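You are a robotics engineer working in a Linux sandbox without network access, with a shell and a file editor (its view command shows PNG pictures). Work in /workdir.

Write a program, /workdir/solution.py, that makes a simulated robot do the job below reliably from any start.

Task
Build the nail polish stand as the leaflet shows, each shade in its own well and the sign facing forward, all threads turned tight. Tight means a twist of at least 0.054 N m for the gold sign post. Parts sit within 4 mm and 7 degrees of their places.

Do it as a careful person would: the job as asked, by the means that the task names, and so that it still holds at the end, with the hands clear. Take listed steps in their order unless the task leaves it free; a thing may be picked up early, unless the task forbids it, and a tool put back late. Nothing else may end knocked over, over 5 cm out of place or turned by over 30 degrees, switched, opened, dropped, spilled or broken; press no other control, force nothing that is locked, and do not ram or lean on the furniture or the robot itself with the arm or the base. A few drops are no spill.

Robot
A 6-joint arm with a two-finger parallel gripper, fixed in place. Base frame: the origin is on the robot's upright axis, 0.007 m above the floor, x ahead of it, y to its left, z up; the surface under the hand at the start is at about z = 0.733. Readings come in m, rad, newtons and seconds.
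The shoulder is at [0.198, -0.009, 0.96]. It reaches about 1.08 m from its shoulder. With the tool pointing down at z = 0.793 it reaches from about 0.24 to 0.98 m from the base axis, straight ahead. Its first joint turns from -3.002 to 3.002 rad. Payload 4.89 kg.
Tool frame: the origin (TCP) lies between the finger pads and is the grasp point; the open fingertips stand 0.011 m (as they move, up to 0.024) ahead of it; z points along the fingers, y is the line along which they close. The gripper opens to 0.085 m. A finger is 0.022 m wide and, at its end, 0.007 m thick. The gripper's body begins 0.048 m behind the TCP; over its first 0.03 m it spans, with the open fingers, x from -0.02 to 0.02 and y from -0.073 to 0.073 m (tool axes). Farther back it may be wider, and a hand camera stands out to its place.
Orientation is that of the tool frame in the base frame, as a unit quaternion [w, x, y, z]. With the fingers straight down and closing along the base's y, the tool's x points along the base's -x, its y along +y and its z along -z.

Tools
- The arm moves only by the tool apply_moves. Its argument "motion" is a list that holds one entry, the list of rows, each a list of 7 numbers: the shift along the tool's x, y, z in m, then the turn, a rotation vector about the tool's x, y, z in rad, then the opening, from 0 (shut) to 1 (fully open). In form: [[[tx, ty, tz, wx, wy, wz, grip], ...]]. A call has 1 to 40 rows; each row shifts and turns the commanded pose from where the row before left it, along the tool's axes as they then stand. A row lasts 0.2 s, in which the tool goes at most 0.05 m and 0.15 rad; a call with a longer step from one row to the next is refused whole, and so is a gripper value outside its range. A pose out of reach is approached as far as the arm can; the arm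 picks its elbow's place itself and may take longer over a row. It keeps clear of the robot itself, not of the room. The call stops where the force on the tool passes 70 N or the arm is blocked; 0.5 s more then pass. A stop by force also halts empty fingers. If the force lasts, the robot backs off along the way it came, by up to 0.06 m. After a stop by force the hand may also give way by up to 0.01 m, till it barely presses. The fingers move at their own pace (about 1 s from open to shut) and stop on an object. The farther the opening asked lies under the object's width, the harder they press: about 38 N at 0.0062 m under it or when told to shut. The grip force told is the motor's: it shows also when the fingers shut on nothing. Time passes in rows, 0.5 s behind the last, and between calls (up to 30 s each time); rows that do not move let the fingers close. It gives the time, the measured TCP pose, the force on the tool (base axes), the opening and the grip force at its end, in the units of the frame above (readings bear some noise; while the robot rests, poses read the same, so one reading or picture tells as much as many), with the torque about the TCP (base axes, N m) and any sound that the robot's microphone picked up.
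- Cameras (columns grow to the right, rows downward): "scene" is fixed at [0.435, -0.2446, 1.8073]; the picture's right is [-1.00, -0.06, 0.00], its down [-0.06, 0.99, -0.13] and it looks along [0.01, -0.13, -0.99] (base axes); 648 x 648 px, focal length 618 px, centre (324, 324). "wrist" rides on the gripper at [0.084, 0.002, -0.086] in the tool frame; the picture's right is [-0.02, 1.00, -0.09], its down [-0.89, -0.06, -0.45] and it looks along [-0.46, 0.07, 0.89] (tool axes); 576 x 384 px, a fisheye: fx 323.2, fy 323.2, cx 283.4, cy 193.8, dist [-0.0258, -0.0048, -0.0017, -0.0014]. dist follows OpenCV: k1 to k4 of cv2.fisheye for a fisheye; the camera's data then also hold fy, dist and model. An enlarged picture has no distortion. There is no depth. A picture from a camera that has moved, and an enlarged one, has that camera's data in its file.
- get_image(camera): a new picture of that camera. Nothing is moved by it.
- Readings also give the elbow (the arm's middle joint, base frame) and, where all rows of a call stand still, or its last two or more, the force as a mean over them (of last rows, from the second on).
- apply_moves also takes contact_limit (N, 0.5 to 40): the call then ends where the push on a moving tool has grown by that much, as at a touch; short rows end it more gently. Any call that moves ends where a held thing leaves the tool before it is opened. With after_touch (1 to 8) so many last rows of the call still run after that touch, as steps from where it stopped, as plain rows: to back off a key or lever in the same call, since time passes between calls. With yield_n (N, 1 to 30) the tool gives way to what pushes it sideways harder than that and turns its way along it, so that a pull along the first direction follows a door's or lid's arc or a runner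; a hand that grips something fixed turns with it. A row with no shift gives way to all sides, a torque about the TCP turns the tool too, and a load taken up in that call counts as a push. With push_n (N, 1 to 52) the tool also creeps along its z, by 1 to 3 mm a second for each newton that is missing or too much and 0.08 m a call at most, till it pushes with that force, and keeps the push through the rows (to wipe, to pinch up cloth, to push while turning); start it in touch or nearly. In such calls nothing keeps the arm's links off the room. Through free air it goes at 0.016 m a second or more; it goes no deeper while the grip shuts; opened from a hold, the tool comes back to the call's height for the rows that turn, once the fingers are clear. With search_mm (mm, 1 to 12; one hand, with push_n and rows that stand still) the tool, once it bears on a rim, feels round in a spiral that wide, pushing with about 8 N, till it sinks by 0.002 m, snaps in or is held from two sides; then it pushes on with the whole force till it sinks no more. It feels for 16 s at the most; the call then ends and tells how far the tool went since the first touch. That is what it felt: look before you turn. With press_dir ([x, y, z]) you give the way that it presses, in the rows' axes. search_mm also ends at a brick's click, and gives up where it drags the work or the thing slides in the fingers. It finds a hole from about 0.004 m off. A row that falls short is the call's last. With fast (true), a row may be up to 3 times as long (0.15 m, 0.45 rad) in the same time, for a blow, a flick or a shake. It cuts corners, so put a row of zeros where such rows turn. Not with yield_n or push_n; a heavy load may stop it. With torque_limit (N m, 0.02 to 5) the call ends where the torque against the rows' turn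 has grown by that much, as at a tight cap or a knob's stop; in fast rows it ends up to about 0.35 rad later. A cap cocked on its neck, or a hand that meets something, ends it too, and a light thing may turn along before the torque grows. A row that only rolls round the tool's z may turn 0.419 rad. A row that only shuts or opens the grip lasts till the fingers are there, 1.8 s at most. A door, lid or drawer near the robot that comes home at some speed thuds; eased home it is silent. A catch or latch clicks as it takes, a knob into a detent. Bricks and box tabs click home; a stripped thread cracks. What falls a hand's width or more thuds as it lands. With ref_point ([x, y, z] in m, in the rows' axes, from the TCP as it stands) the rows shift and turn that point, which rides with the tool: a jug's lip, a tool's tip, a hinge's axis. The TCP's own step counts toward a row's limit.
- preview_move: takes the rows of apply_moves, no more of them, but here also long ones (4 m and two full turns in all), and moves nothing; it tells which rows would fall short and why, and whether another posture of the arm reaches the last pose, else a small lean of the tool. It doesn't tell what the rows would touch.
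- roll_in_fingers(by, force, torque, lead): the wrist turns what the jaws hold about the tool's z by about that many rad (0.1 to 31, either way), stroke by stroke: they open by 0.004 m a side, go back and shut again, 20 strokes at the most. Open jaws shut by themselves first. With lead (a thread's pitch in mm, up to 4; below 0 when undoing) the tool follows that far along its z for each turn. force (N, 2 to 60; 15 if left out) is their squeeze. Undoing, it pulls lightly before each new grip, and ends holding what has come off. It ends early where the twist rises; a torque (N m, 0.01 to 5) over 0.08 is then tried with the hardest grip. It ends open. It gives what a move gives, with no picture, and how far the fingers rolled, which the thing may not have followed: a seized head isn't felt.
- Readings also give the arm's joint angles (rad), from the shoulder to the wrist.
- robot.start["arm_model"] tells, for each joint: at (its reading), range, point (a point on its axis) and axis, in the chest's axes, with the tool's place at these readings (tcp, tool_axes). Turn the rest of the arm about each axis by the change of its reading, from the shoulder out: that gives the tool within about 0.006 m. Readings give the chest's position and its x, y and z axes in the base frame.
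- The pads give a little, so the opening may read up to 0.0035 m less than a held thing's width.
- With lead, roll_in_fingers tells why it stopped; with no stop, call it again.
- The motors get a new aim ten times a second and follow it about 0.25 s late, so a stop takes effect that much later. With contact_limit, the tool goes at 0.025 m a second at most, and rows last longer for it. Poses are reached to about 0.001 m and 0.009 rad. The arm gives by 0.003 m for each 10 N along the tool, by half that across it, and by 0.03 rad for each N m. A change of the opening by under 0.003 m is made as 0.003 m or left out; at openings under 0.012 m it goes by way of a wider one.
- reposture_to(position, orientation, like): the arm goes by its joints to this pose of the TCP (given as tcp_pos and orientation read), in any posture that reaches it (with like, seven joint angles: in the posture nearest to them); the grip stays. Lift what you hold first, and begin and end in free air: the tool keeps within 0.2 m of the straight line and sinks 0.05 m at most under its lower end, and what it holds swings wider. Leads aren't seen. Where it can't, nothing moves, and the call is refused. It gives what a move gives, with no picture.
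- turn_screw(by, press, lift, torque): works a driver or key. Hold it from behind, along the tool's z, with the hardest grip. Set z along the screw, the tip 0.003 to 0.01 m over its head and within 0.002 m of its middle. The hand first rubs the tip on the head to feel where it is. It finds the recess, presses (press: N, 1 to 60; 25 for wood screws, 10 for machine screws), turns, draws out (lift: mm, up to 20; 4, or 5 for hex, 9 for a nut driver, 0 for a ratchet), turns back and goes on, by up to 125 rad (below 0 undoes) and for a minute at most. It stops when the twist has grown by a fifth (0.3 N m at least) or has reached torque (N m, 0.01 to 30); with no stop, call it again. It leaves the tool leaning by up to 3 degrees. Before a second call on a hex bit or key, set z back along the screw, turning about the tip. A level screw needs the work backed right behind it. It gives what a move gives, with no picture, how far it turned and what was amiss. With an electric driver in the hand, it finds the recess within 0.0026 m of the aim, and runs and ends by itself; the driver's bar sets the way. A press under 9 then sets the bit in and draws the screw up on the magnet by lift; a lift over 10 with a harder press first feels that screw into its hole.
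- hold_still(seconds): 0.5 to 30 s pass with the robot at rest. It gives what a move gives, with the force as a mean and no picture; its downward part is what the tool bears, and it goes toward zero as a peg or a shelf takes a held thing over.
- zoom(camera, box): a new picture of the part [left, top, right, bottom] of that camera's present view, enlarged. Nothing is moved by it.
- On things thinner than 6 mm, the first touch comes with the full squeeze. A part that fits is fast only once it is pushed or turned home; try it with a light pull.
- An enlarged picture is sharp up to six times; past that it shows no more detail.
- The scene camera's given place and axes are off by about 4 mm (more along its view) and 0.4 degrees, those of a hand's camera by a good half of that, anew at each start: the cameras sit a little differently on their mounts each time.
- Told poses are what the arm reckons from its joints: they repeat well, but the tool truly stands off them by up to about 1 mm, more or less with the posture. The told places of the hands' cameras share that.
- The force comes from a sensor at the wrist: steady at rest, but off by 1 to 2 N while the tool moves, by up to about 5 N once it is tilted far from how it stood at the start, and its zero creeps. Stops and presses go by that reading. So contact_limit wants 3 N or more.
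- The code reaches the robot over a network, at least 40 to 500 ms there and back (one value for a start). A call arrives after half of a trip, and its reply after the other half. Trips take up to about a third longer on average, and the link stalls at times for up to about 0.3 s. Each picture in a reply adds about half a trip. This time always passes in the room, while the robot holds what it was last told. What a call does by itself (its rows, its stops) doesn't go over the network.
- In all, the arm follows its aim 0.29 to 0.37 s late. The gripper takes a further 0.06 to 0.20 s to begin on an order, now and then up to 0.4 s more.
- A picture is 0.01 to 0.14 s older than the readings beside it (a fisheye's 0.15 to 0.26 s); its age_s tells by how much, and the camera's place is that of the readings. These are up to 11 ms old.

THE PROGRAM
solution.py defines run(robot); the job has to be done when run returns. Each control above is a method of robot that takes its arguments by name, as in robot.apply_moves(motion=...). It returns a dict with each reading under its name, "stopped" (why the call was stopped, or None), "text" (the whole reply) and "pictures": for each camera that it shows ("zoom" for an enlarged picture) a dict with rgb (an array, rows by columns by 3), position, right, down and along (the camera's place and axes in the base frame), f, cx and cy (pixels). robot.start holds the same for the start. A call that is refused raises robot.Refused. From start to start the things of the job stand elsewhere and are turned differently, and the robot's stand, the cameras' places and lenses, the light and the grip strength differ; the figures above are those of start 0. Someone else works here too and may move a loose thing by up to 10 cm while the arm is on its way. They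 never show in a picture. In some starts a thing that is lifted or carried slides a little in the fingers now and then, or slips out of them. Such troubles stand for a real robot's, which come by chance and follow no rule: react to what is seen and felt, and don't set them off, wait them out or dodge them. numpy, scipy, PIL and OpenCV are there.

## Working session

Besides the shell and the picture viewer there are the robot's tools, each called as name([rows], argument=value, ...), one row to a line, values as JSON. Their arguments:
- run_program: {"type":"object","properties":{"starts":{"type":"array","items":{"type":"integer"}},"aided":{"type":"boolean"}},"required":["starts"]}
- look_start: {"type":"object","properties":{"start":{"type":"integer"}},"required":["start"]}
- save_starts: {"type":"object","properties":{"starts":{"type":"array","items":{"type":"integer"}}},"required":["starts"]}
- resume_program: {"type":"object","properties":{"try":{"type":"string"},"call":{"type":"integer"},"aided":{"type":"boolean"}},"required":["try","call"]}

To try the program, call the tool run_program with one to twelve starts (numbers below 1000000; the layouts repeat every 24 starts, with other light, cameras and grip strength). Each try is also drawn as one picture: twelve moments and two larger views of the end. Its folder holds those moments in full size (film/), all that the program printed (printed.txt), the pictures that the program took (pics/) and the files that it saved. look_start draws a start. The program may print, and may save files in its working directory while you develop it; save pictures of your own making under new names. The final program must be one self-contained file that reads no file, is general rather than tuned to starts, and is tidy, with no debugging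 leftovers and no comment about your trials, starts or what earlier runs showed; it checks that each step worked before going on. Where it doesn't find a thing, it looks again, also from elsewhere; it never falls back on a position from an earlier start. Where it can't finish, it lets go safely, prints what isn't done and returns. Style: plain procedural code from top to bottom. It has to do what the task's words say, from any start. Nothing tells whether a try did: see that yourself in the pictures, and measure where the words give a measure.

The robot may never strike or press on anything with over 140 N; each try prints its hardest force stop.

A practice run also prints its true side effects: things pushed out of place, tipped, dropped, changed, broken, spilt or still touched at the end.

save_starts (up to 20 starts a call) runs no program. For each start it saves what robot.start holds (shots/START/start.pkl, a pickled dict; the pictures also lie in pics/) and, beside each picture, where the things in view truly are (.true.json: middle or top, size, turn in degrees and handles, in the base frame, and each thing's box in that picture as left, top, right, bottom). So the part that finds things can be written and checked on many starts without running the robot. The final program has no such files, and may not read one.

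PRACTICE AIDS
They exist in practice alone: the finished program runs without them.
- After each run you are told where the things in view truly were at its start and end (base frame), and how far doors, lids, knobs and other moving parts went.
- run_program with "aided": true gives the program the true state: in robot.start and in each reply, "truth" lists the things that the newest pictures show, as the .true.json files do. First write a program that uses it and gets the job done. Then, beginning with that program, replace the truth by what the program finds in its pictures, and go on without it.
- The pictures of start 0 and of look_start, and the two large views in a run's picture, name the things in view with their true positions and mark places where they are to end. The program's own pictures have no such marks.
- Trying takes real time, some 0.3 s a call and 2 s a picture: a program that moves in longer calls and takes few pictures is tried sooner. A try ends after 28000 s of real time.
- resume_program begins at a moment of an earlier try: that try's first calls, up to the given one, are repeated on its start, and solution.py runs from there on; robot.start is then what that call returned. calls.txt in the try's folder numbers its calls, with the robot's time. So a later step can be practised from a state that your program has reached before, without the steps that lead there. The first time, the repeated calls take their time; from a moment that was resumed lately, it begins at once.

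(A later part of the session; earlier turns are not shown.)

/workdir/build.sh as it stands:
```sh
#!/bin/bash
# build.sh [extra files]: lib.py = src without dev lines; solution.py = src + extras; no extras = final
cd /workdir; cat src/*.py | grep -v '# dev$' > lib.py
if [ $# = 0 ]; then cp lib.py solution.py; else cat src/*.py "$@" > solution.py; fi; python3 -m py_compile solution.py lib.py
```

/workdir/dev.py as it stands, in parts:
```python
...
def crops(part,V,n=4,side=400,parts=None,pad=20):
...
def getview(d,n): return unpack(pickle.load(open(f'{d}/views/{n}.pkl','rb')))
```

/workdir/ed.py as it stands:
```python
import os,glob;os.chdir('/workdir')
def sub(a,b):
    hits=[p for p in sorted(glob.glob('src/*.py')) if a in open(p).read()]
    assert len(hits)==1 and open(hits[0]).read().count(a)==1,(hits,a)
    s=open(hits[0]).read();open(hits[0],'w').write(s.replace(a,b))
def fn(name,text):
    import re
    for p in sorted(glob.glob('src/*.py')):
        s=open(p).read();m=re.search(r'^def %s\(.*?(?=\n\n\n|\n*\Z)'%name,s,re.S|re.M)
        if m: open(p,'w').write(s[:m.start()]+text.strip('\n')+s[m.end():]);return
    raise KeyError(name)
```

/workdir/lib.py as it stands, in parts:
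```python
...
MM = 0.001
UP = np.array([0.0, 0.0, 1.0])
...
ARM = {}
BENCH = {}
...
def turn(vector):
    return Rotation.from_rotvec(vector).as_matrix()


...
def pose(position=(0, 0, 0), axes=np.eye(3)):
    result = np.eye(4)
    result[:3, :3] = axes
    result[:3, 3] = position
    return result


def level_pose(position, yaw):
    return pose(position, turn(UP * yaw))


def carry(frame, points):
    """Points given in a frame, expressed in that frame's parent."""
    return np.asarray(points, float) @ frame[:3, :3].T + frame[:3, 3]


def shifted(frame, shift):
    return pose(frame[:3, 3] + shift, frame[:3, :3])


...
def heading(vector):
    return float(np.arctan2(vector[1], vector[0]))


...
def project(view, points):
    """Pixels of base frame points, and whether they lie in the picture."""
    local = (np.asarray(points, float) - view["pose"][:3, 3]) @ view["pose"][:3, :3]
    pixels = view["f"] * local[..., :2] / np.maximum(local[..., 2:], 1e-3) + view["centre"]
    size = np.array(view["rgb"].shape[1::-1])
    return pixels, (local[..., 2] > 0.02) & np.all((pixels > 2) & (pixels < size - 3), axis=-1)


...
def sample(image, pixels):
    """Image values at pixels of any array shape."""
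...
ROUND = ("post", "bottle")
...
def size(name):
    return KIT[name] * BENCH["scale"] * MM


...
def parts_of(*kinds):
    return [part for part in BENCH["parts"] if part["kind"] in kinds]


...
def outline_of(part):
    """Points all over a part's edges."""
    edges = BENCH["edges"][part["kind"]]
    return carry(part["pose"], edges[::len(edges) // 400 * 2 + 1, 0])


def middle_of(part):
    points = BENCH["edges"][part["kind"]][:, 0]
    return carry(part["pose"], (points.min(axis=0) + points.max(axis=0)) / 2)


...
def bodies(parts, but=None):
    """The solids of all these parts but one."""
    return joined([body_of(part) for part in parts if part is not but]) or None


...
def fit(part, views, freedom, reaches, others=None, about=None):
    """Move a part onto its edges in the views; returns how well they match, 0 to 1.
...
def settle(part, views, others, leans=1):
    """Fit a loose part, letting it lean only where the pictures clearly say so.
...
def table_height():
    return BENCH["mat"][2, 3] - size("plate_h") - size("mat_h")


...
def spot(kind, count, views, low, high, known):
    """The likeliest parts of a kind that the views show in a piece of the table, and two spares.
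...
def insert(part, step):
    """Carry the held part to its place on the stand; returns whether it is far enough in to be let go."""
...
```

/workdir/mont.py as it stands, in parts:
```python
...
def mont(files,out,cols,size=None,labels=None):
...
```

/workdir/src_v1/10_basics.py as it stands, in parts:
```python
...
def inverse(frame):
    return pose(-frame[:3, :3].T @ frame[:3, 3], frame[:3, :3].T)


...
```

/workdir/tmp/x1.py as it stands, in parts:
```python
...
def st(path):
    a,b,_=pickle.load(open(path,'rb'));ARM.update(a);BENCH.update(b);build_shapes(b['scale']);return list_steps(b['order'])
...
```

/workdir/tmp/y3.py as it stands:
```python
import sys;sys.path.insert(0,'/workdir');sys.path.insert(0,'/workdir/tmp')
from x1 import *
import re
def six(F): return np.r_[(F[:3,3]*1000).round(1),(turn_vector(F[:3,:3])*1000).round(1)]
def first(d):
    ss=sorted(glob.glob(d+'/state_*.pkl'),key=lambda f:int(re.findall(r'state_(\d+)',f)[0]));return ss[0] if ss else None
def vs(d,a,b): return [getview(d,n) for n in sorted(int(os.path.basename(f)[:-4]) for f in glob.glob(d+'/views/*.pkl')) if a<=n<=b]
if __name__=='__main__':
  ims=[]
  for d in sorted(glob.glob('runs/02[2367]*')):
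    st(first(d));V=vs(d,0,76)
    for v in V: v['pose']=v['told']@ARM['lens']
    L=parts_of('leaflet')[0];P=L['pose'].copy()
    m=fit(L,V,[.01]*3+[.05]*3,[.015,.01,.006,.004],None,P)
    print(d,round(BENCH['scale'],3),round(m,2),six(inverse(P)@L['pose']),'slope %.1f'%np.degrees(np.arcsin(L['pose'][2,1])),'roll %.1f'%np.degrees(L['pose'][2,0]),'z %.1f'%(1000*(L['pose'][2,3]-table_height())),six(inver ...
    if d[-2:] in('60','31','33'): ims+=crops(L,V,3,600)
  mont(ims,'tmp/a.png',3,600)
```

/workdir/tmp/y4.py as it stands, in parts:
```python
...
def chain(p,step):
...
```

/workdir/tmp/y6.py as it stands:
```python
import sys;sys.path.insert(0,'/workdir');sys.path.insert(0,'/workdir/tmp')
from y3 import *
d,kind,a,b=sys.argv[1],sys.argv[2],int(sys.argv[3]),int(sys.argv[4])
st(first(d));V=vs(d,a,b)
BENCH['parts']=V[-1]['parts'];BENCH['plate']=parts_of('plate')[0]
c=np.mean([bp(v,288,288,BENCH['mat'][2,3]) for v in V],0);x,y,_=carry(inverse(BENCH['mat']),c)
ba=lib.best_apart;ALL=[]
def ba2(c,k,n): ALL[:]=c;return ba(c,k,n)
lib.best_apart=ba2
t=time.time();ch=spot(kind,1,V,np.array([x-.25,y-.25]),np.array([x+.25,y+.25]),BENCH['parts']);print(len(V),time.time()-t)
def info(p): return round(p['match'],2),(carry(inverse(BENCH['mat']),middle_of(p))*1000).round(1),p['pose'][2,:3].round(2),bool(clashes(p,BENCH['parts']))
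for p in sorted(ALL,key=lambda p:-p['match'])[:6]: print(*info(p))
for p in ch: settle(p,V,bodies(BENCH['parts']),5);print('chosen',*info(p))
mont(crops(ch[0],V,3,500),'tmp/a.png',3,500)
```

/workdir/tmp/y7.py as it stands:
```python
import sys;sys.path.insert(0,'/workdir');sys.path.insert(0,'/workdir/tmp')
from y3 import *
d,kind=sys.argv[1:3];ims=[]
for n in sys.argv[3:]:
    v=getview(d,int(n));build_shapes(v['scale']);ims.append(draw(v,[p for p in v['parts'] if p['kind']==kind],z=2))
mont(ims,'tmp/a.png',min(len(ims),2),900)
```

View /workdir/tmp/a.png

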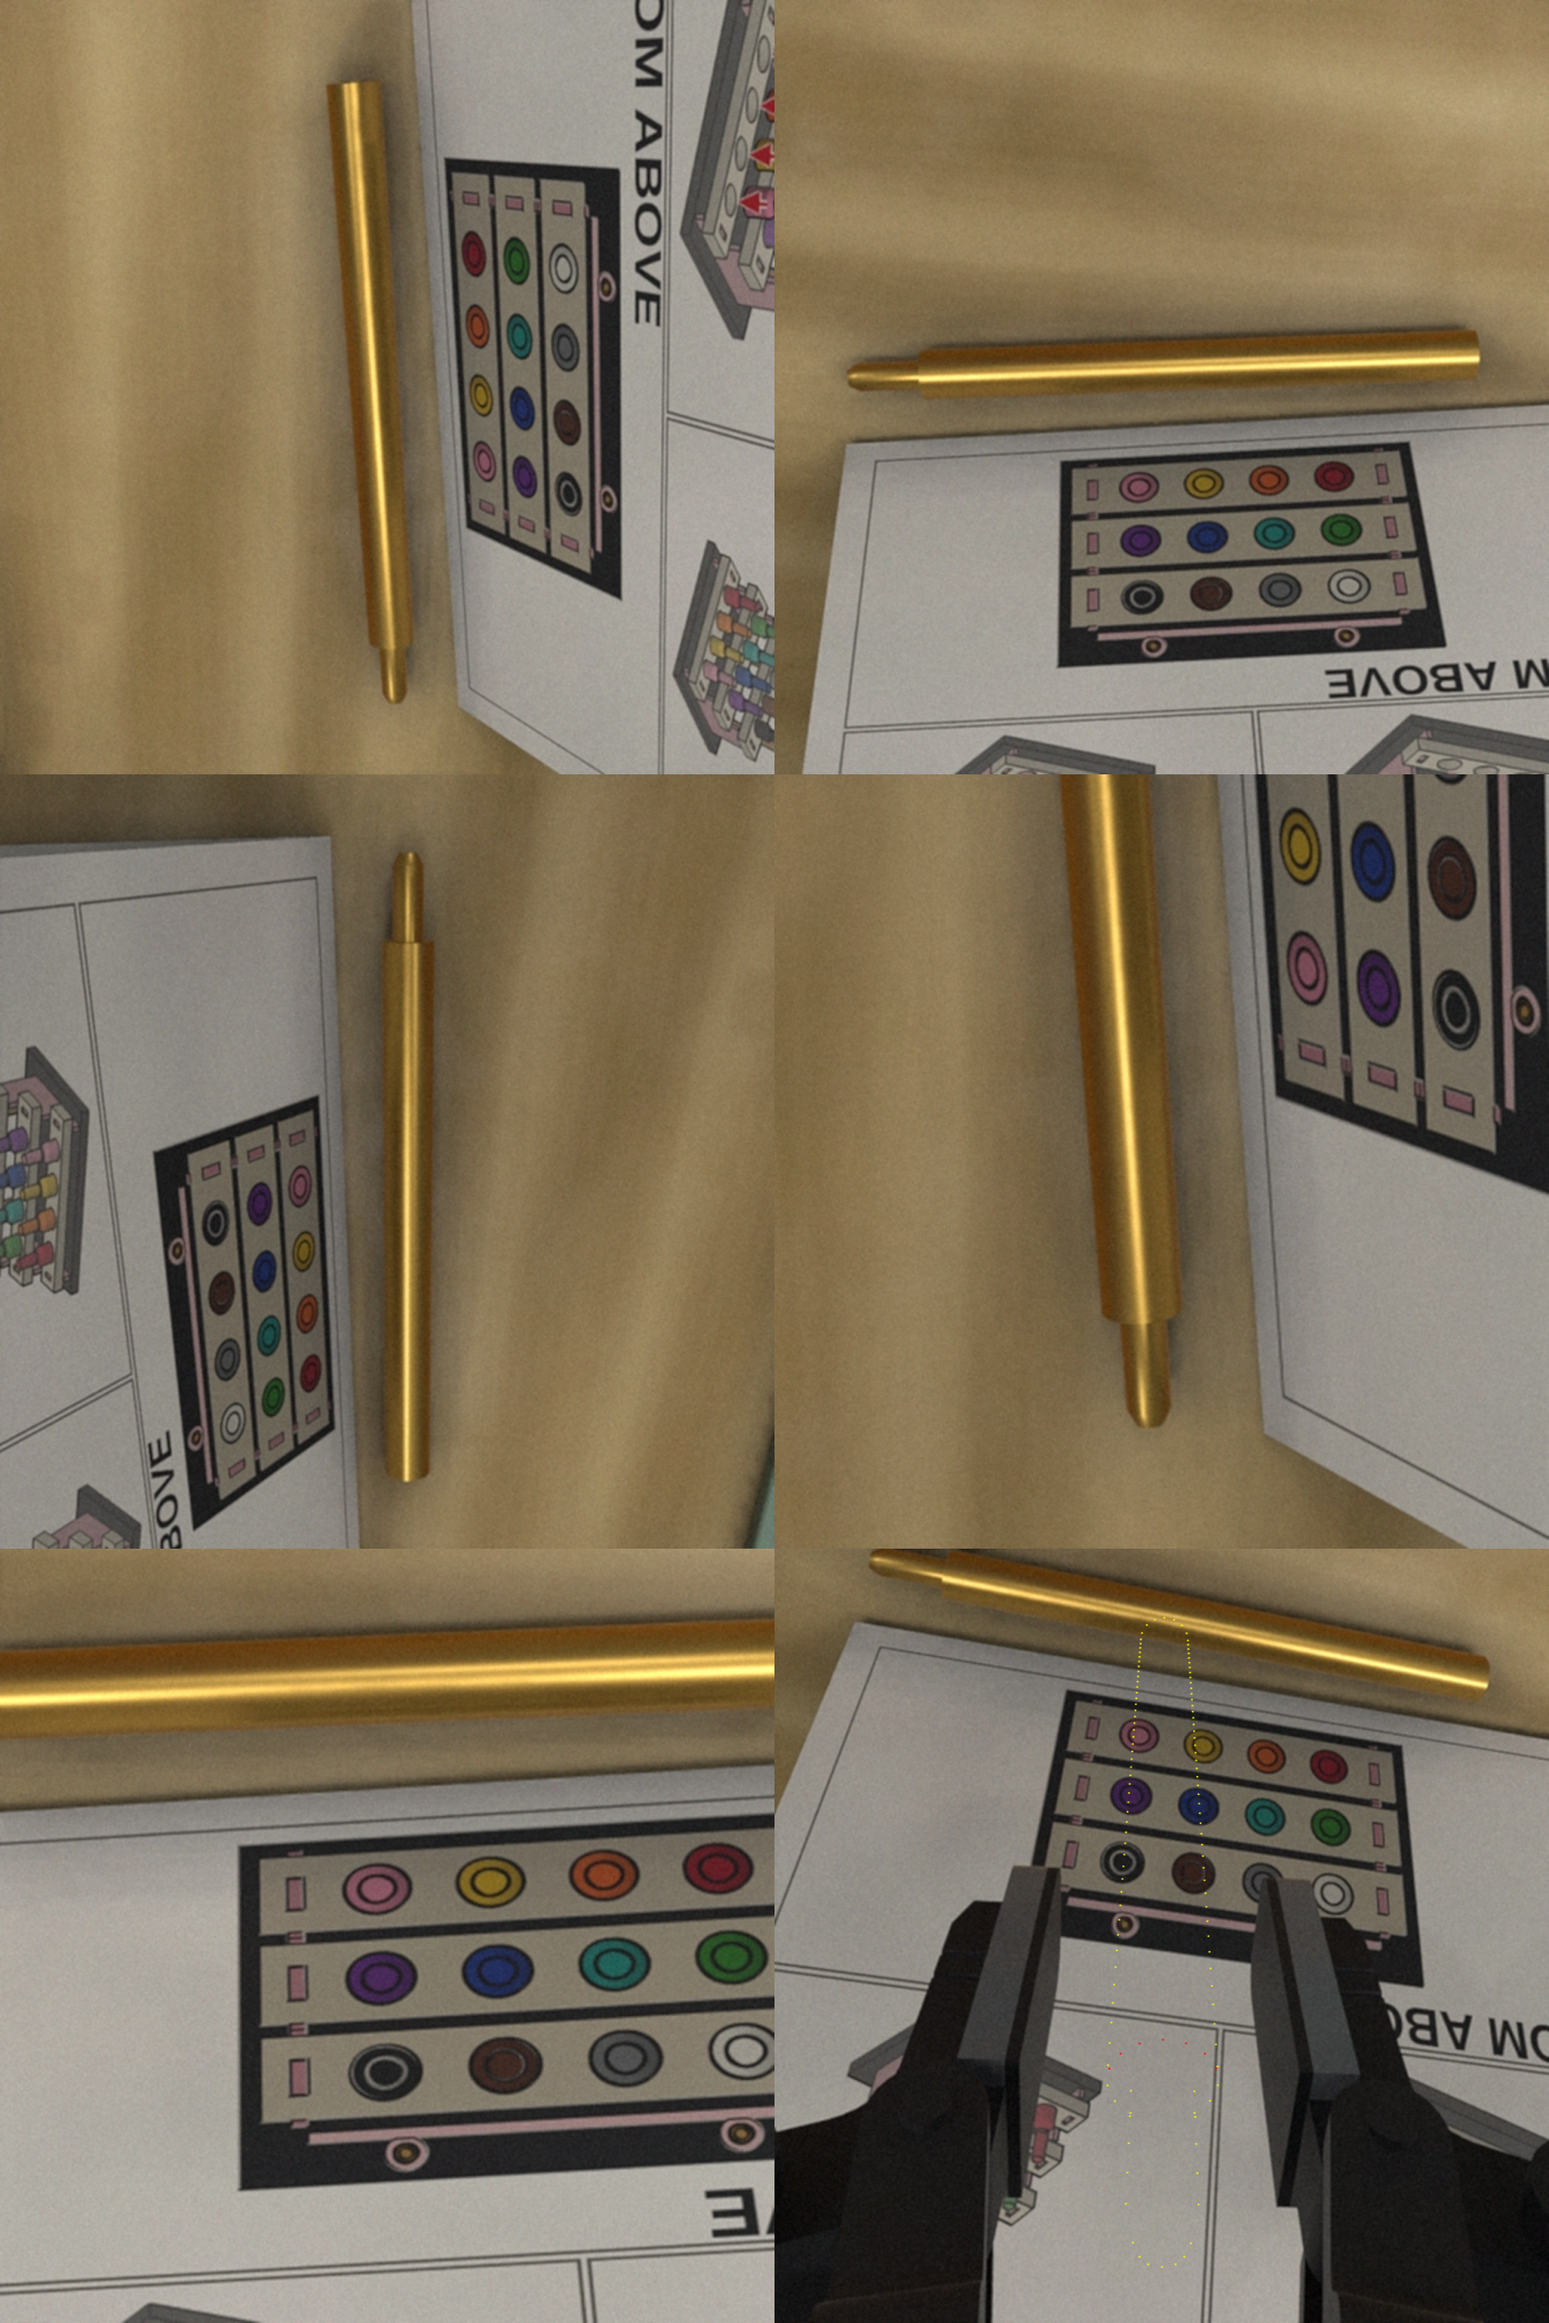

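```bash
cd /workdir && export OMP_NUM_THREADS=1 OPENBLAS_NUM_THREADS=1 && ./build.sh exp/hook.py && cat tmp/x1.py | head -20 && cat > tmp/z2.py <<'E'
import sys;sys.path.insert(0,'/workdir');sys.path.insert(0,'/workdir/tmp')
from y3 import *
d='runs/030_start30';st(first(d));O=vs(d,266,275);C=vs(d,276,281);C2=vs(d,282,287)
BENCH['parts']=O[-1]['parts'];BENCH['plate']=parts_of('plate')[0]
P=[p for p in getview(d,262)['parts'] if p['kind']=='post' and p['pose'][2,2]<.5][0]
def L(p): return (carry(inverse(BENCH['plate']['pose']),p['pose'][:3,3])*1000).round(1)
print(six(inverse(BENCH['plate']['pose'])@BENCH['back']))
for dy in np.arange(4,26,2.):
    out=[]
    for V in (O,C):
        p=dict(P,pose=shifted(P['pose'],BENCH['mat'][:3,1]*dy*MM));settle(p,V,bodies(BENCH['parts']),5);out+=[round(p['match'],2),L(p),p['pose'][2,:3].round(2)]
    print(dy,*out)
E
python3 tmp/z2.py; python3 tmp/y6.py runs/030_start30 post 266 275
```

```text
import sys;sys.path.insert(0,'/workdir')
from dev import *
import lib;from lib import *
import collections
def st(path):
    a,b,_=pickle.load(open(path,'rb'));ARM.update(a);BENCH.update(b);build_shapes(b['scale']);return list_steps(b['order'])
def why(part,frame,hold,width):
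    tool=frame@inverse(hold)
    if tool[2,2]>-.45: return 'flat',0
    if not(reachable(tool) and reachable(shifted(tool,UP*.07))): j=posture(shifted(tool,UP*.07));return 'reach'+('S' if j['stretch']>.99 else 'W' if j['waist']<-1.83 else 'R' if j['radius']<.27 else 'K' if j['skew']>.9 else 'r'),0
    hand=carry(tool,hand_points(round(width/MM)));floors=parts_of('mat','plate')
    r=room(hand,bodies([dict(part,pose=frame)]),.004)
    if r<.0007: return 'self',r
    r=room(hand,bodies(floors),.004)
    if r<.0007: return 'floor',r
    others=bodies(parts_of('leaflet',*STOCK),part)
    g=[min(room(hand+way_in(tool)*r,others,.015) for r in(0,.015,.04)),room(hand,bodies(parts_of('leaflet')))-1e-6,arm_room(tool,joined([others,bodies(floors)]))-.005]
    if min(g)<.0015: return ['others','leaf','arm'][int(np.argmin(g))],min(g)
    return 'ok',awkwardness(part,frame,hold,width)
if __name__=='__main__':
[101.8 252.6 -27.1   0.   -0.   96.2]
4.0 0.62 [ 36.9 237.1 -19.2] [0. 1. 0.] 0.55 [ 37.3 233.4 -24.7] [-0.  1.  0.]
6.0 0.71 [ 36.4 240.7 -23.7] [-0.  1.  0.] 0.59 [ 37.3 235.2 -18.5] [0. 1. 0.]
8.0 0.57 [ 37.  235.8 -19.1] [0. 1. 0.] 0.59 [ 37.3 235.2 -18.5] [0. 1. 0.]
10.0 0.58 [ 37.  235.6 -19.2] [0. 1. 0.] 0.91 [ 36.7 240.9 -21.6] [0. 1. 0.]
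12.0 0.74 [ 36.5 240.8 -23.1] [0. 1. 0.] 0.91 [ 36.8 240.9 -21.3] [0. 1. 0.]
14.0 0.74 [ 36.5 240.8 -23.1] [0. 1. 0.] 0.91 [ 36.8 240.9 -21.3] [0. 1. 0.]
16.0 0.62 [ 35.9 246.9 -18.6] [0. 1. 0.] 0.61 [ 35.9 248.6 -21.6] [0. 1. 0.]
18.0 0.61 [ 35.8 246.9 -18.5] [0. 1. 0.] 0.62 [ 35.6 246.9 -23.4] [-0.  1.  0.]
20.0 0.61 [ 35.2 248.5 -25.8] [-0.  1.  0.] 0.65 [ 36.2 248.5 -22.2] [-0.  1.  0.]
22.0 0.56 [ 35.8 249.4 -18.2] [0. 1. 0.] 0.58 [ 36.  248.7 -17.2] [0. 1. 0.]
24.0 0.55 [ 35.8 249.4 -18.2] [-0.  1.  0.] 0.59 [ 36.1 248.7 -17.2] [0. 1. 0.]
5 1.639369249343872
0.6 [121.4 255.1 -18.5] [ 0.  1. -0.] False
0.59 [101.3 253.2 -18.6] [0. 1. 0.] False
0.52 [106.6 295.5  59.3] [-0. -0.  1.] True
0.41 [127.2 255.8  58.9] [-0. -0.  1.] False
0.37 [345.  233.4  58.5] [-0. -0.  1.] False
0.34 [364.  234.2  58.6] [-0. -0.  1.] False
chosen 0.6 [121.4 255.1 -18.4] [ 0.  1. -0.] False
chosen 0.42 [127.  255.9  59.7] [-0. -0.  1.] False
chosen 0.42 [349.8 234.8  58.8] [-0. -0.  1.] False
```

```bash
cd /workdir && export OMP_NUM_THREADS=1 OPENBLAS_NUM_THREADS=1 && sed -i 's/min(len(ims),2),900/min(len(ims),2),600/' tmp/y7.py && python3 tmp/y7.py runs/030_start30 leaflet 277 279 281 271; python3 - <<'E'
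import sys;sys.path.insert(0,'/workdir');sys.path.insert(0,'/workdir/tmp')
from y3 import *
d='runs/030_start30';st(first(d));v=getview(d,281)
for p in v['parts']:
    if p['kind'] in('leaflet','plate','mat'): print(p['kind'],six(inverse(BENCH['mat'])@p['pose']))
print(six(inverse(BENCH['mat'])@BENCH['back']))
E
```

```text
plate [ 0.  0. -0.  0. -0. -0.]
mat [ 0.  0. -0.  0. -0. -0.]
leaflet [ 101.8  252.6  -27.1 1100.1   52.9   86.2]
[101.8 252.6 -27.1   0.   -0.   96.2]
```

View /workdir/tmp/a.png

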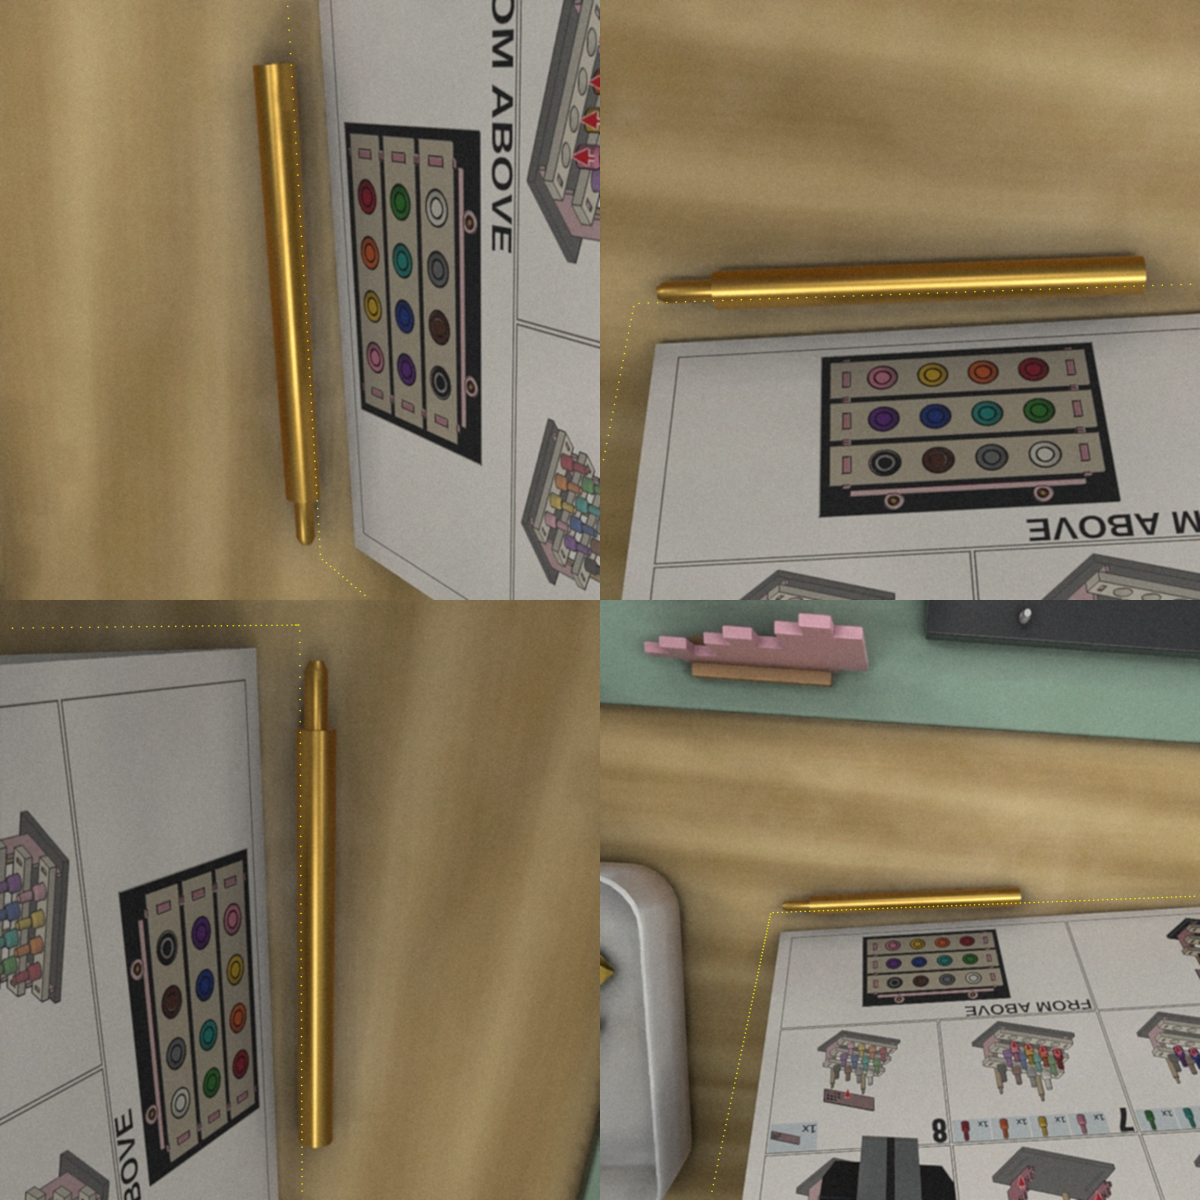

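```bash
cd /workdir && export OMP_NUM_THREADS=1 OPENBLAS_NUM_THREADS=1 && grep -n -A13 "def place_leaflet" src_v5/70_survey.py | tail -10; grep -n "leaf_x=" src_v5/40_shapes.py; cat > tmp/z3.py <<'E'
import sys;sys.path.insert(0,'/workdir');sys.path.insert(0,'/workdir/tmp')
from y3 import *
ims=[]
for d in sorted(glob.glob('runs/02[2367]*')):
    st(first(d));V=vs(d,0,76)
    for v in V: v['pose']=v['told']@ARM['lens']
    L=parts_of('leaflet')[0];BENCH['back']=BENCH['back']@pose([0,.0025,0])
    # rectified strip of the table around the foot
    xs,ys=np.meshgrid(np.arange(-.36,.16,.001),np.arange(.04,-.04,-.001));pts=carry(BENCH['back'],np.c_[xs.ravel(),ys.ravel(),0*xs.ravel()])
    S=[]
    for v in V:
        px,seen=project(v,pts);s=sample(v['rgb'],px).astype(float);s[~seen]=np.nan;S.append(s)
    im=np.nan_to_num(np.nanmedian(S,0)).reshape(*xs.shape,3).astype(np.uint8).copy();im[40,::4]=(255,0,0);im[30,::8]=(0,0,255)
    cv2.putText(im,d[-2:]+' %.3f'%BENCH['scale'],(5,72),0,.5,(255,255,255));ims.append(im)
ims+=[0*ims[0]]*(len(ims)%2)
cv2.imwrite('tmp/a.png',np.hstack([np.vstack(ims[::2]),np.vstack(ims[1::2])])[...,::-1])
E
python3 tmp/z3.py 2>&1 | grep -v -i warn
```

```text
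54-    low = eye + rays[:2] * (eye[2] - table_height() - 0.015)
55-    high = eye + rays[2:] * length(low[1] - low[0]) / length(rays[2] - rays[3])
56-    slope = np.arcsin(unit(high.mean(axis=0) - low.mean(axis=0))[2])
57-    foot = level_pose(low.mean(axis=0), heading(low[1] - low[0] + high[0] - high[1]))
58-    BENCH["back"] = foot @ pose([0, -0.01, -0.015])
59-    BENCH["parts"].append(dict(kind="leaflet", state="fixed", pose=BENCH["back"] @ pose(axes=turn([slope, 0, 0]))))
60-    log("leaflet", six(inverse(BENCH["mat"]) @ BENCH["back"]), np.degrees(slope))  # dev
61-
62-
63-def read_leaflet():
7:    mat_x=390.3, mat_y=165.0, mat_shift=-29.7, mat_h=12.7, leaf_x=200.0, leaf_y=170.0, leaf_shift=-97.0,
```

View /workdir/tmp/a.png

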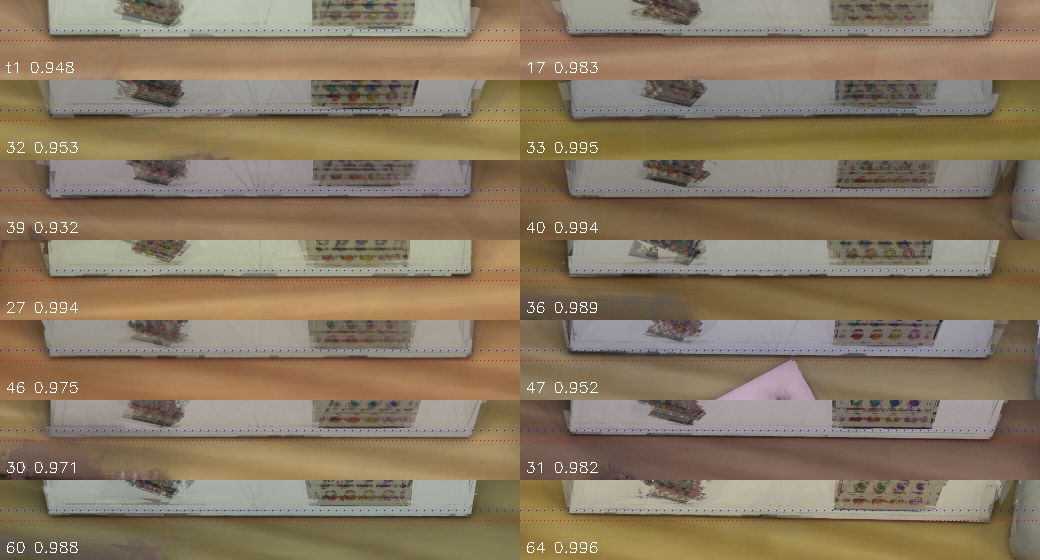

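```bash
cd /workdir && export OMP_NUM_THREADS=1 OPENBLAS_NUM_THREADS=1 && cat > tmp/q2.py <<'E'
from ed import *
fn('settle','''def settle(part, views, others, leans=1):
    """Fit a loose part, letting it lean only where the pictures clearly say so.

    leans is the number of first guesses at how it may lean. The glint along
    a lying post looks like one of its edges, so both sides of it are tried."""
    part["pose"] = shifted(part["pose"], UP * max(0, table_height() - outline_of(part)[:, 2].min()))
    middle, first = pose(middle_of(part)), part["pose"]
    asides = (0, -0.5, 0.5, -1, 1) if part["kind"] == "post" and abs(first[2, 2]) < 0.75 else (0,)
    guesses = [dict(part, pose=first @ pose([aside * size("post_r"), 0, 0])) for aside in asides]
    for guess in guesses:
        guess["match"] = fit(guess, views, [0.01, 0.01, 0.002, 0, 0, 0.1], [0.008, 0.004, 0.0025], others, middle)
    part.update(max(guesses, key=lambda guess: guess["match"]))
    for lean in 0.1 * np.array([[0, 0], [1, 0], [-1, 0], [0, 1], [0, -1]])[:leans] @ first[:3, :2].T:
        if part["match"] < 0.8:
            leaning = dict(part, pose=middle @ pose(axes=turn(lean)) @ inverse(middle) @ first)
            leaning["match"] = fit(leaning, views, [0.01] * 3 + [0.1] * 3,
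                                   [0.014, 0.01, 0.006, 0.004, 0.0025][2 * lean.any():], others, middle)
            if leaning["match"] > part["match"] + 0.08:
                part.update(leaning)
    if part["kind"] in ROUND and part["pose"][2, 2] < 0.75:
        part["pose"] = part["pose"] @ level_pose([0, 0, 0], heading(part["pose"][2]) - np.pi / 2)
    return part["match"]
''')
E
PYTHONPATH=. python3 tmp/q2.py && ./build.sh exp/hook.py && python3 tmp/y6.py runs/030_start30 post 266 275; python3 tmp/y6.py runs/030_start30 post 243 252; grep -n "FIND AGAIN\|below\|spot post" runs/027_start60/log.txt | tail -12
```

```text
5 2.1497609615325928
0.74 [122.  249.2 -23.2] [ 0.  1. -0.] False
0.67 [101.9 247.2 -23.5] [0. 1. 0.] False
0.52 [106.6 295.5  59.3] [-0. -0.  1.] True
0.41 [127.2 255.8  58.9] [-0. -0.  1.] False
0.37 [345.  233.4  58.5] [-0. -0.  1.] False
0.34 [364.  234.2  58.6] [-0. -0.  1.] False
chosen 0.75 [122.  249.3 -23.1] [ 0.  1. -0.] False
chosen 0.42 [127.  255.9  59.7] [-0. -0.  1.] False
chosen 0.42 [349.8 234.8  58.8] [-0. -0.  1.] False
5 2.4597103595733643
0.76 [123.4 236.6 -22.4] [ 0.  1. -0.] False
0.67 [ 84.9 260.2 -21.8] [-0.  1. -0.] True
0.66 [103.1 234.6 -22.8] [0. 1. 0.] False
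0.45 [125.4 242.5 -22.8] [-0.  1.  0.] False
0.41 [327.7 230.   46.7] [ 0.04 -0.09  1.  ] True
0.39 [143.8 233.4 -23.7] [-0.  1. -0.] False
chosen 0.76 [123.4 236.6 -22.3] [-0.  1. -0.] False
chosen 0.44 [365.5 237.2  61.8] [ 0.05 -0.11  0.99] False
chosen 0.4 [344.3 233.8  62.7] [0.09 0.03 1.  ] False
8:[76 177s]   spot post 2 [0.94, 0.9, 0.4, 0.33]
59:[100 279s] FIND AGAIN post [335.3  40.1 179.9]
60:[110 304s]   below [0.47, 0.44, 0.46, 0.46, 0.46, 0.52, 0.39, 0.44, 0.41, 0.44, 0.39, 0.45, 0.49, 0.43, 0.58, 0.53, 0.58, 0.6, 0.89, 0.89, 0.89, 0.89]
69:[120 337s] FIND AGAIN post [-59.3  71.3 177.3]
70:[130 362s]   below [0.41, 0.31, 0.3, 0.24, 0.32, 0.19, 0.24, 0.24, 0.26, 0.25, 0.25, 0.26, 0.22, 0.27, 0.27, 0.29, 0.3, 0.29, 0.27, 0.25, 0.23, 0.27]
71:[130 362s]   spot post 1 [0.61, 0.51, 0.35]
72:[190 528s]   spot post 1 [0.6, 0.38, 0.36]
73:[251 696s]   spot post 1 [0.61, 0.37, 0.36]
```

```bash
cd /workdir && export OMP_NUM_THREADS=1 OPENBLAS_NUM_THREADS=1 && cat > tmp/z4.py <<'E'
import sys;sys.path.insert(0,'/workdir');sys.path.insert(0,'/workdir/tmp')
from y4 import *
d='runs/027_start60';steps=st(first(d));V=vs(d,121,130)
BENCH['parts']=V[-1]['parts'];BENCH['plate']=parts_of('plate')[0]
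L=parts_of('leaflet')[0];BENCH['back']=BENCH['back']@pose([0,.0025,0]);L['pose']=BENCH['back']@pose(axes=turn([np.arcsin(L['pose'][2,1])+.06,0,0]))
ch=spot('post',1,V,np.array([-.31,-.18]),np.array([.19,.32]),BENCH['parts'])
for p in ch: settle(p,V,bodies(BENCH['parts']),5);print(round(p['match'],2),(carry(inverse(BENCH['back']),middle_of(p))*1000).round(1),(inverse(BENCH['back'])@p['pose'])[:3,2].round(2))
p=ch[0];mont(crops(p,V,4,500),'tmp/a.png',2,500);BENCH['parts'].append(p);print(chain(p,steps[1]))
E
python3 tmp/z4.py
```

```text
0.85 [-152.   -14.9    6.9] [-0.99  0.16  0.  ]
0.36 [-70.8 -29.8  90.5] [0. 0. 1.]
0.28 [-302.9    9.6   88.6] [ 0.   -0.1   0.99]
['rel9.5', 'fit1.2']
```

View /workdir/tmp/a.png

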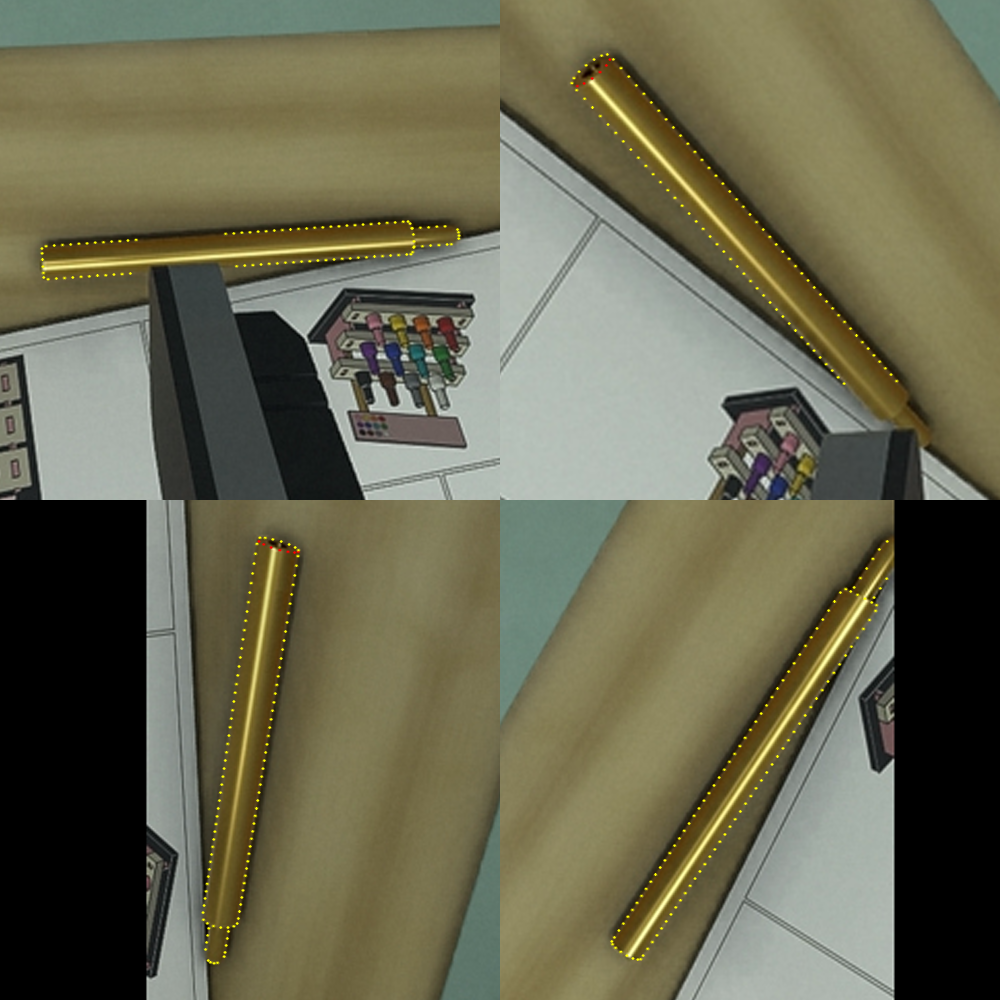

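```bash
cd /workdir && export OMP_NUM_THREADS=1 OPENBLAS_NUM_THREADS=1 && cat mockall.sh && nproc && head -c 900 tmp/t2b.py; ./build.sh exp/hook.py && timeout 560 ./mockall.sh 2>&1 | tail -30 | cut -c1-160
```

```text
#!/bin/bash
export OMP_NUM_THREADS=1 OPENBLAS_NUM_THREADS=1
go(){ export M=$1; shift; for i in "$@"; do echo "== $i $(python3 mock.py $i 0 0 | tr '\n' ' ' | cut -c1-200)"; grep STEP tmp/m$M/log.txt | awk '{for(i=1;i<=NF;i++) if($i=="total" && $(i+1)>0.9) print}' | sed 's/  */ /g' | cut -c1-130; done > tmp/o$M.txt 2>&1; }
cd /workdir; go 1 0 1 2 4 9 10 15 16 17 20 22 23 & go 2 27 30 31 32 33 36 39 40 46 47 60 64; wait; cat tmp/o1.txt tmp/o2.txt
1
import sys;sys.path.insert(0,'/workdir')
from dev import *
import lib
from lib import *
lib.overviews=lambda s:[];lib.close_views=lambda p:[]
for i in map(int,sys.argv[1:]):
    D=load(i);fake(D);D,known=loadcal(i);t=time.time()
    plate=dict(kind='plate',name='plate',state='built',pose=known[0]['pose'])
    BENCH.update(plate=plate,parts=[plate,dict(kind='mat',state='fixed',pose=plate['pose'])],colours={},unseen=.2)
    v=D['leaf'][0];m,order,c=read_key(v);place_leaflet(v,c)
    _spot=lib.spot
    def sp(*a):
        r=_spot(*a);print('  ',a[0],[round(p['match'],2) for p in r][-5:],end="");return r
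    lib.spot=sp
    calibrate(D["cal"]+D["survey"])
    try: take_stock(D['cal']+D['survey'],TABLE)
    except RuntimeError as e: print(e)
    lib.spot=_spot
    print(i,'yaw %.1f'%np.degrees(heading(BENCH['back'][:3,0])),'slope %.1f'%np.degrees(np.arcsin(parts_of('leaflet')[0]['pose'][2,1])[30 98s] STEP early sign 0 [-269.3 114.8 -15.7] cost 1.10 total 1.24 [-241.1 -38.2 -15.7]
== 17 0 The stand is built. sim time 899.0019461527878 calls 274 
[239 799s] STEP sign 0 [-51.4 147. -16.2] relocate cost 0.15 total 6.44 spare 0.016 [257.4 -76.2 -3.7] [0. 1. 0.]
[249 831s] STEP sign 1 [257.4 -76.2 -3.7] relocate cost 0.76 total 4.03 spare 0.016 [ 270.2 -117.9 -15.5] [0. 1. 0.]
== 20 0 The stand is built. sim time 848.4956526835207 calls 254 
== 22 0 The stand is built. sim time 848.972070253028 calls 255 
== 23 0 The stand is built. sim time 904.7637065986885 calls 274 
[238 799s] STEP sign 0 [ 4.6 171.4 -8.2] relocate cost 0.15 total 6.39 spare 0.016 [-286.7 -60. -3.6] [ 0.05 1. -0.06]
[248 833s] STEP sign 1 [-286.7 -60. -3.6] relocate cost 0.76 total 3.86 spare 0.016 [269.9 -38. -15. ] [0. 1. 0.]
== 27 0 The stand is built. sim time 855.3528160660684 calls 255 
[99 462s] STEP middle rail 0 [ 269.3 -143.5 -15.6] fit cost 1.03 total 2.72 spare 0.005 [0. 0. 1.]
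== 30 0 The stand is built. sim time 847.3967643241724 calls 254 
== 31 0 The stand is built. sim time 844.7818243125643 calls 254 
== 32 0 The stand is built. sim time 863.5793345284724 calls 262 
== 33 0 The stand is built. sim time 854.625815555202 calls 254 
== 36 0 The stand is built. sim time 917.1786021692125 calls 272 
[39 130s] STEP early sign 0 [-232. 156.1 -28.2] cost 0.75 total 1.50 [-270.2 -22.1 -15.6]
== 39 0 The stand is built. sim time 852.3464224945002 calls 254 
[108 489s] STEP back rail 0 [ 244.6 -147.2 -14.7] fit cost 0.89 total 1.48 spare 0.016 [ 0. -0. 1.]
== 40 0 The stand is built. sim time 889.8601420426381 calls 264 
[30 93s] STEP early sign 0 [-269.8 115. -15.7] cost 1.10 total 1.22 [-271.5 -61.5 -15.7]
== 46 0 The stand is built. sim time 846.3729513171911 calls 255 
== 47 0 The stand is built. sim time 903.3329470718463 calls 274 
[238 798s] STEP sign 0 [ 4.9 175. -8.5] relocate cost 0.15 total 6.46 spare 0.016 [-286.7 -60. -3.6] [ 0.05 1. -0.05]
[248 832s] STEP sign 1 [-286.7 -60. -3.6] relocate cost 0.76 total 3.86 spare 0.016 [269.9 -38. -15. ] [0. 1. 0.]
== 60 0 The stand is built. sim time 912.3808981339769 calls 273 
[30 98s] STEP early sign 0 [-231.9 156.5 -28.2] cost 0.75 total 1.33 [-211.6 38.7 -15.6]
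[168 654s] STEP green bottle 0 [-353.9 58.6 -15.6] relocate cost 0.60 total 3.79 spare 0.016 [210. -60. -15.6] [-0. -0. 1.]
== 64 0 The stand is built. sim time 894.2091795154336 calls 264 
[30 97s] STEP early sign 0 [-269.9 115. -15.7] cost 1.10 total 1.25 [-271.5 -61.5 -15.7]
```

```bash
cd /workdir && grep -c "The stand is built" tmp/o1.txt tmp/o2.txt; grep "^==" tmp/o1.txt tmp/o2.txt | grep -v "is built"; ls runs | tail -3; ./build.sh exp/hook.py && tail -3 solution.py && grep -n "glint" solution.py; cp -r src src_v6; cat sm.py
```

```text
tmp/o1.txt:12
tmp/o2.txt:12
028_start30
029_start30
030_start30
def six(F): return np.r_[(F[:3,3]*1000).round(2),(turn_vector(F[:3,:3])*1000).round(1)]
def dev_steps(steps): return steps
def dev_seated(part,step): pass
708:    leans is the number of first guesses at how it may lean. The glint along
# sm.py start... : anomalies and statistics of the latest log
import sys,re,glob,numpy as np,collections
for a in sys.argv[1:]:
    d=a if '/' in a else sorted(glob.glob(f'/workdir/runs/*_start{a}'))[-1];L=open(d+'/log.txt').read().split('\n');print('=====',d)
    S=collections.defaultdict(list);kind=lab='';tries=0
    def vec(l): return np.array(re.findall(r'\[([^\]]*)\]',l)[1].split(),float)
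    for l in L:
        w=l.split()[2:];show=False
        if not l.startswith('['): 
            if l.strip(): print(l)
            continue
        if w[0]=='STEP':
            m=re.match(r'.*STEP (.*?) (\d+) \[.*total ([\d.]+)',l);lab=m[1];kind=lab.split()[-1];show=m[2]!='0' or float(m[3])>.8;tries=0
        elif w[0]=='glance':
            i=[k for k,x in enumerate(w) if x.isdigit()][0];q=float(w[i+1]);v=vec(l);S['glance'].append(q);show=q<.66 or np.abs(v[:3]).max()>1.6 or np.abs(v[3:]).max()>25
        elif w[0]=='hold':
            q=float(w[2]);v=vec(l);S['hold'].append(q);show=q<(.58 if kind=='bottle' else .68) or np.abs(v[:3]).max()>1.6 or np.abs(v[3:]).max()>35
        elif w[0]=='stand':
            q=float(w[2]);v=vec(l);S['stand'].append(q);show=q<.7 or np.abs(v[:3]).max()>1.6 or abs(v[5])>20
        elif w[0]=='gaps':
            v=vec(l);tries+=1;show=v.max()>(5.5 if kind=='post' else 2.5) or tries>1
            if not show: S['gap '+kind].append(v.mean())
        elif w[0]=='spot': print('  ',' '.join(w[1:]),end=';' if w[1]!='sign' and not lab else '\n')
        elif w[0]=='twist': S['twist'].append('%.2f%s'%(float(w[2]),'' if w[3]=='True' else 'x'))
        elif w[0]=='SAVE': end=l
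        elif w[0]=='roll_in_fingers': S['twist'].append('R'+re.search(r'rolled: ([\d.]+)',l)[1][:4])
        elif w[0] in('found','named'): show=bool(lab)
        elif w[0]=='apply_moves': l=l[:12]+'|'.join(l.split('|')[3:]).replace('; the commanded pose is now the measured one','');show=True
        elif w[0] not in('miss','pressed','shut','plate','leaflet','below','level') and lab: show=True
        if show: print(re.sub(r' +',' ',l.replace('; the commanded pose is now the measured one',''))[:170],'' if w[0]=='STEP' else '<'+lab)
    print(' '.join(S.pop('twist',[])),'|','; '.join('%s %.2f/%.2f'%(k,np.min(v),np.median(v)) for k,v in S.items()),end)
```

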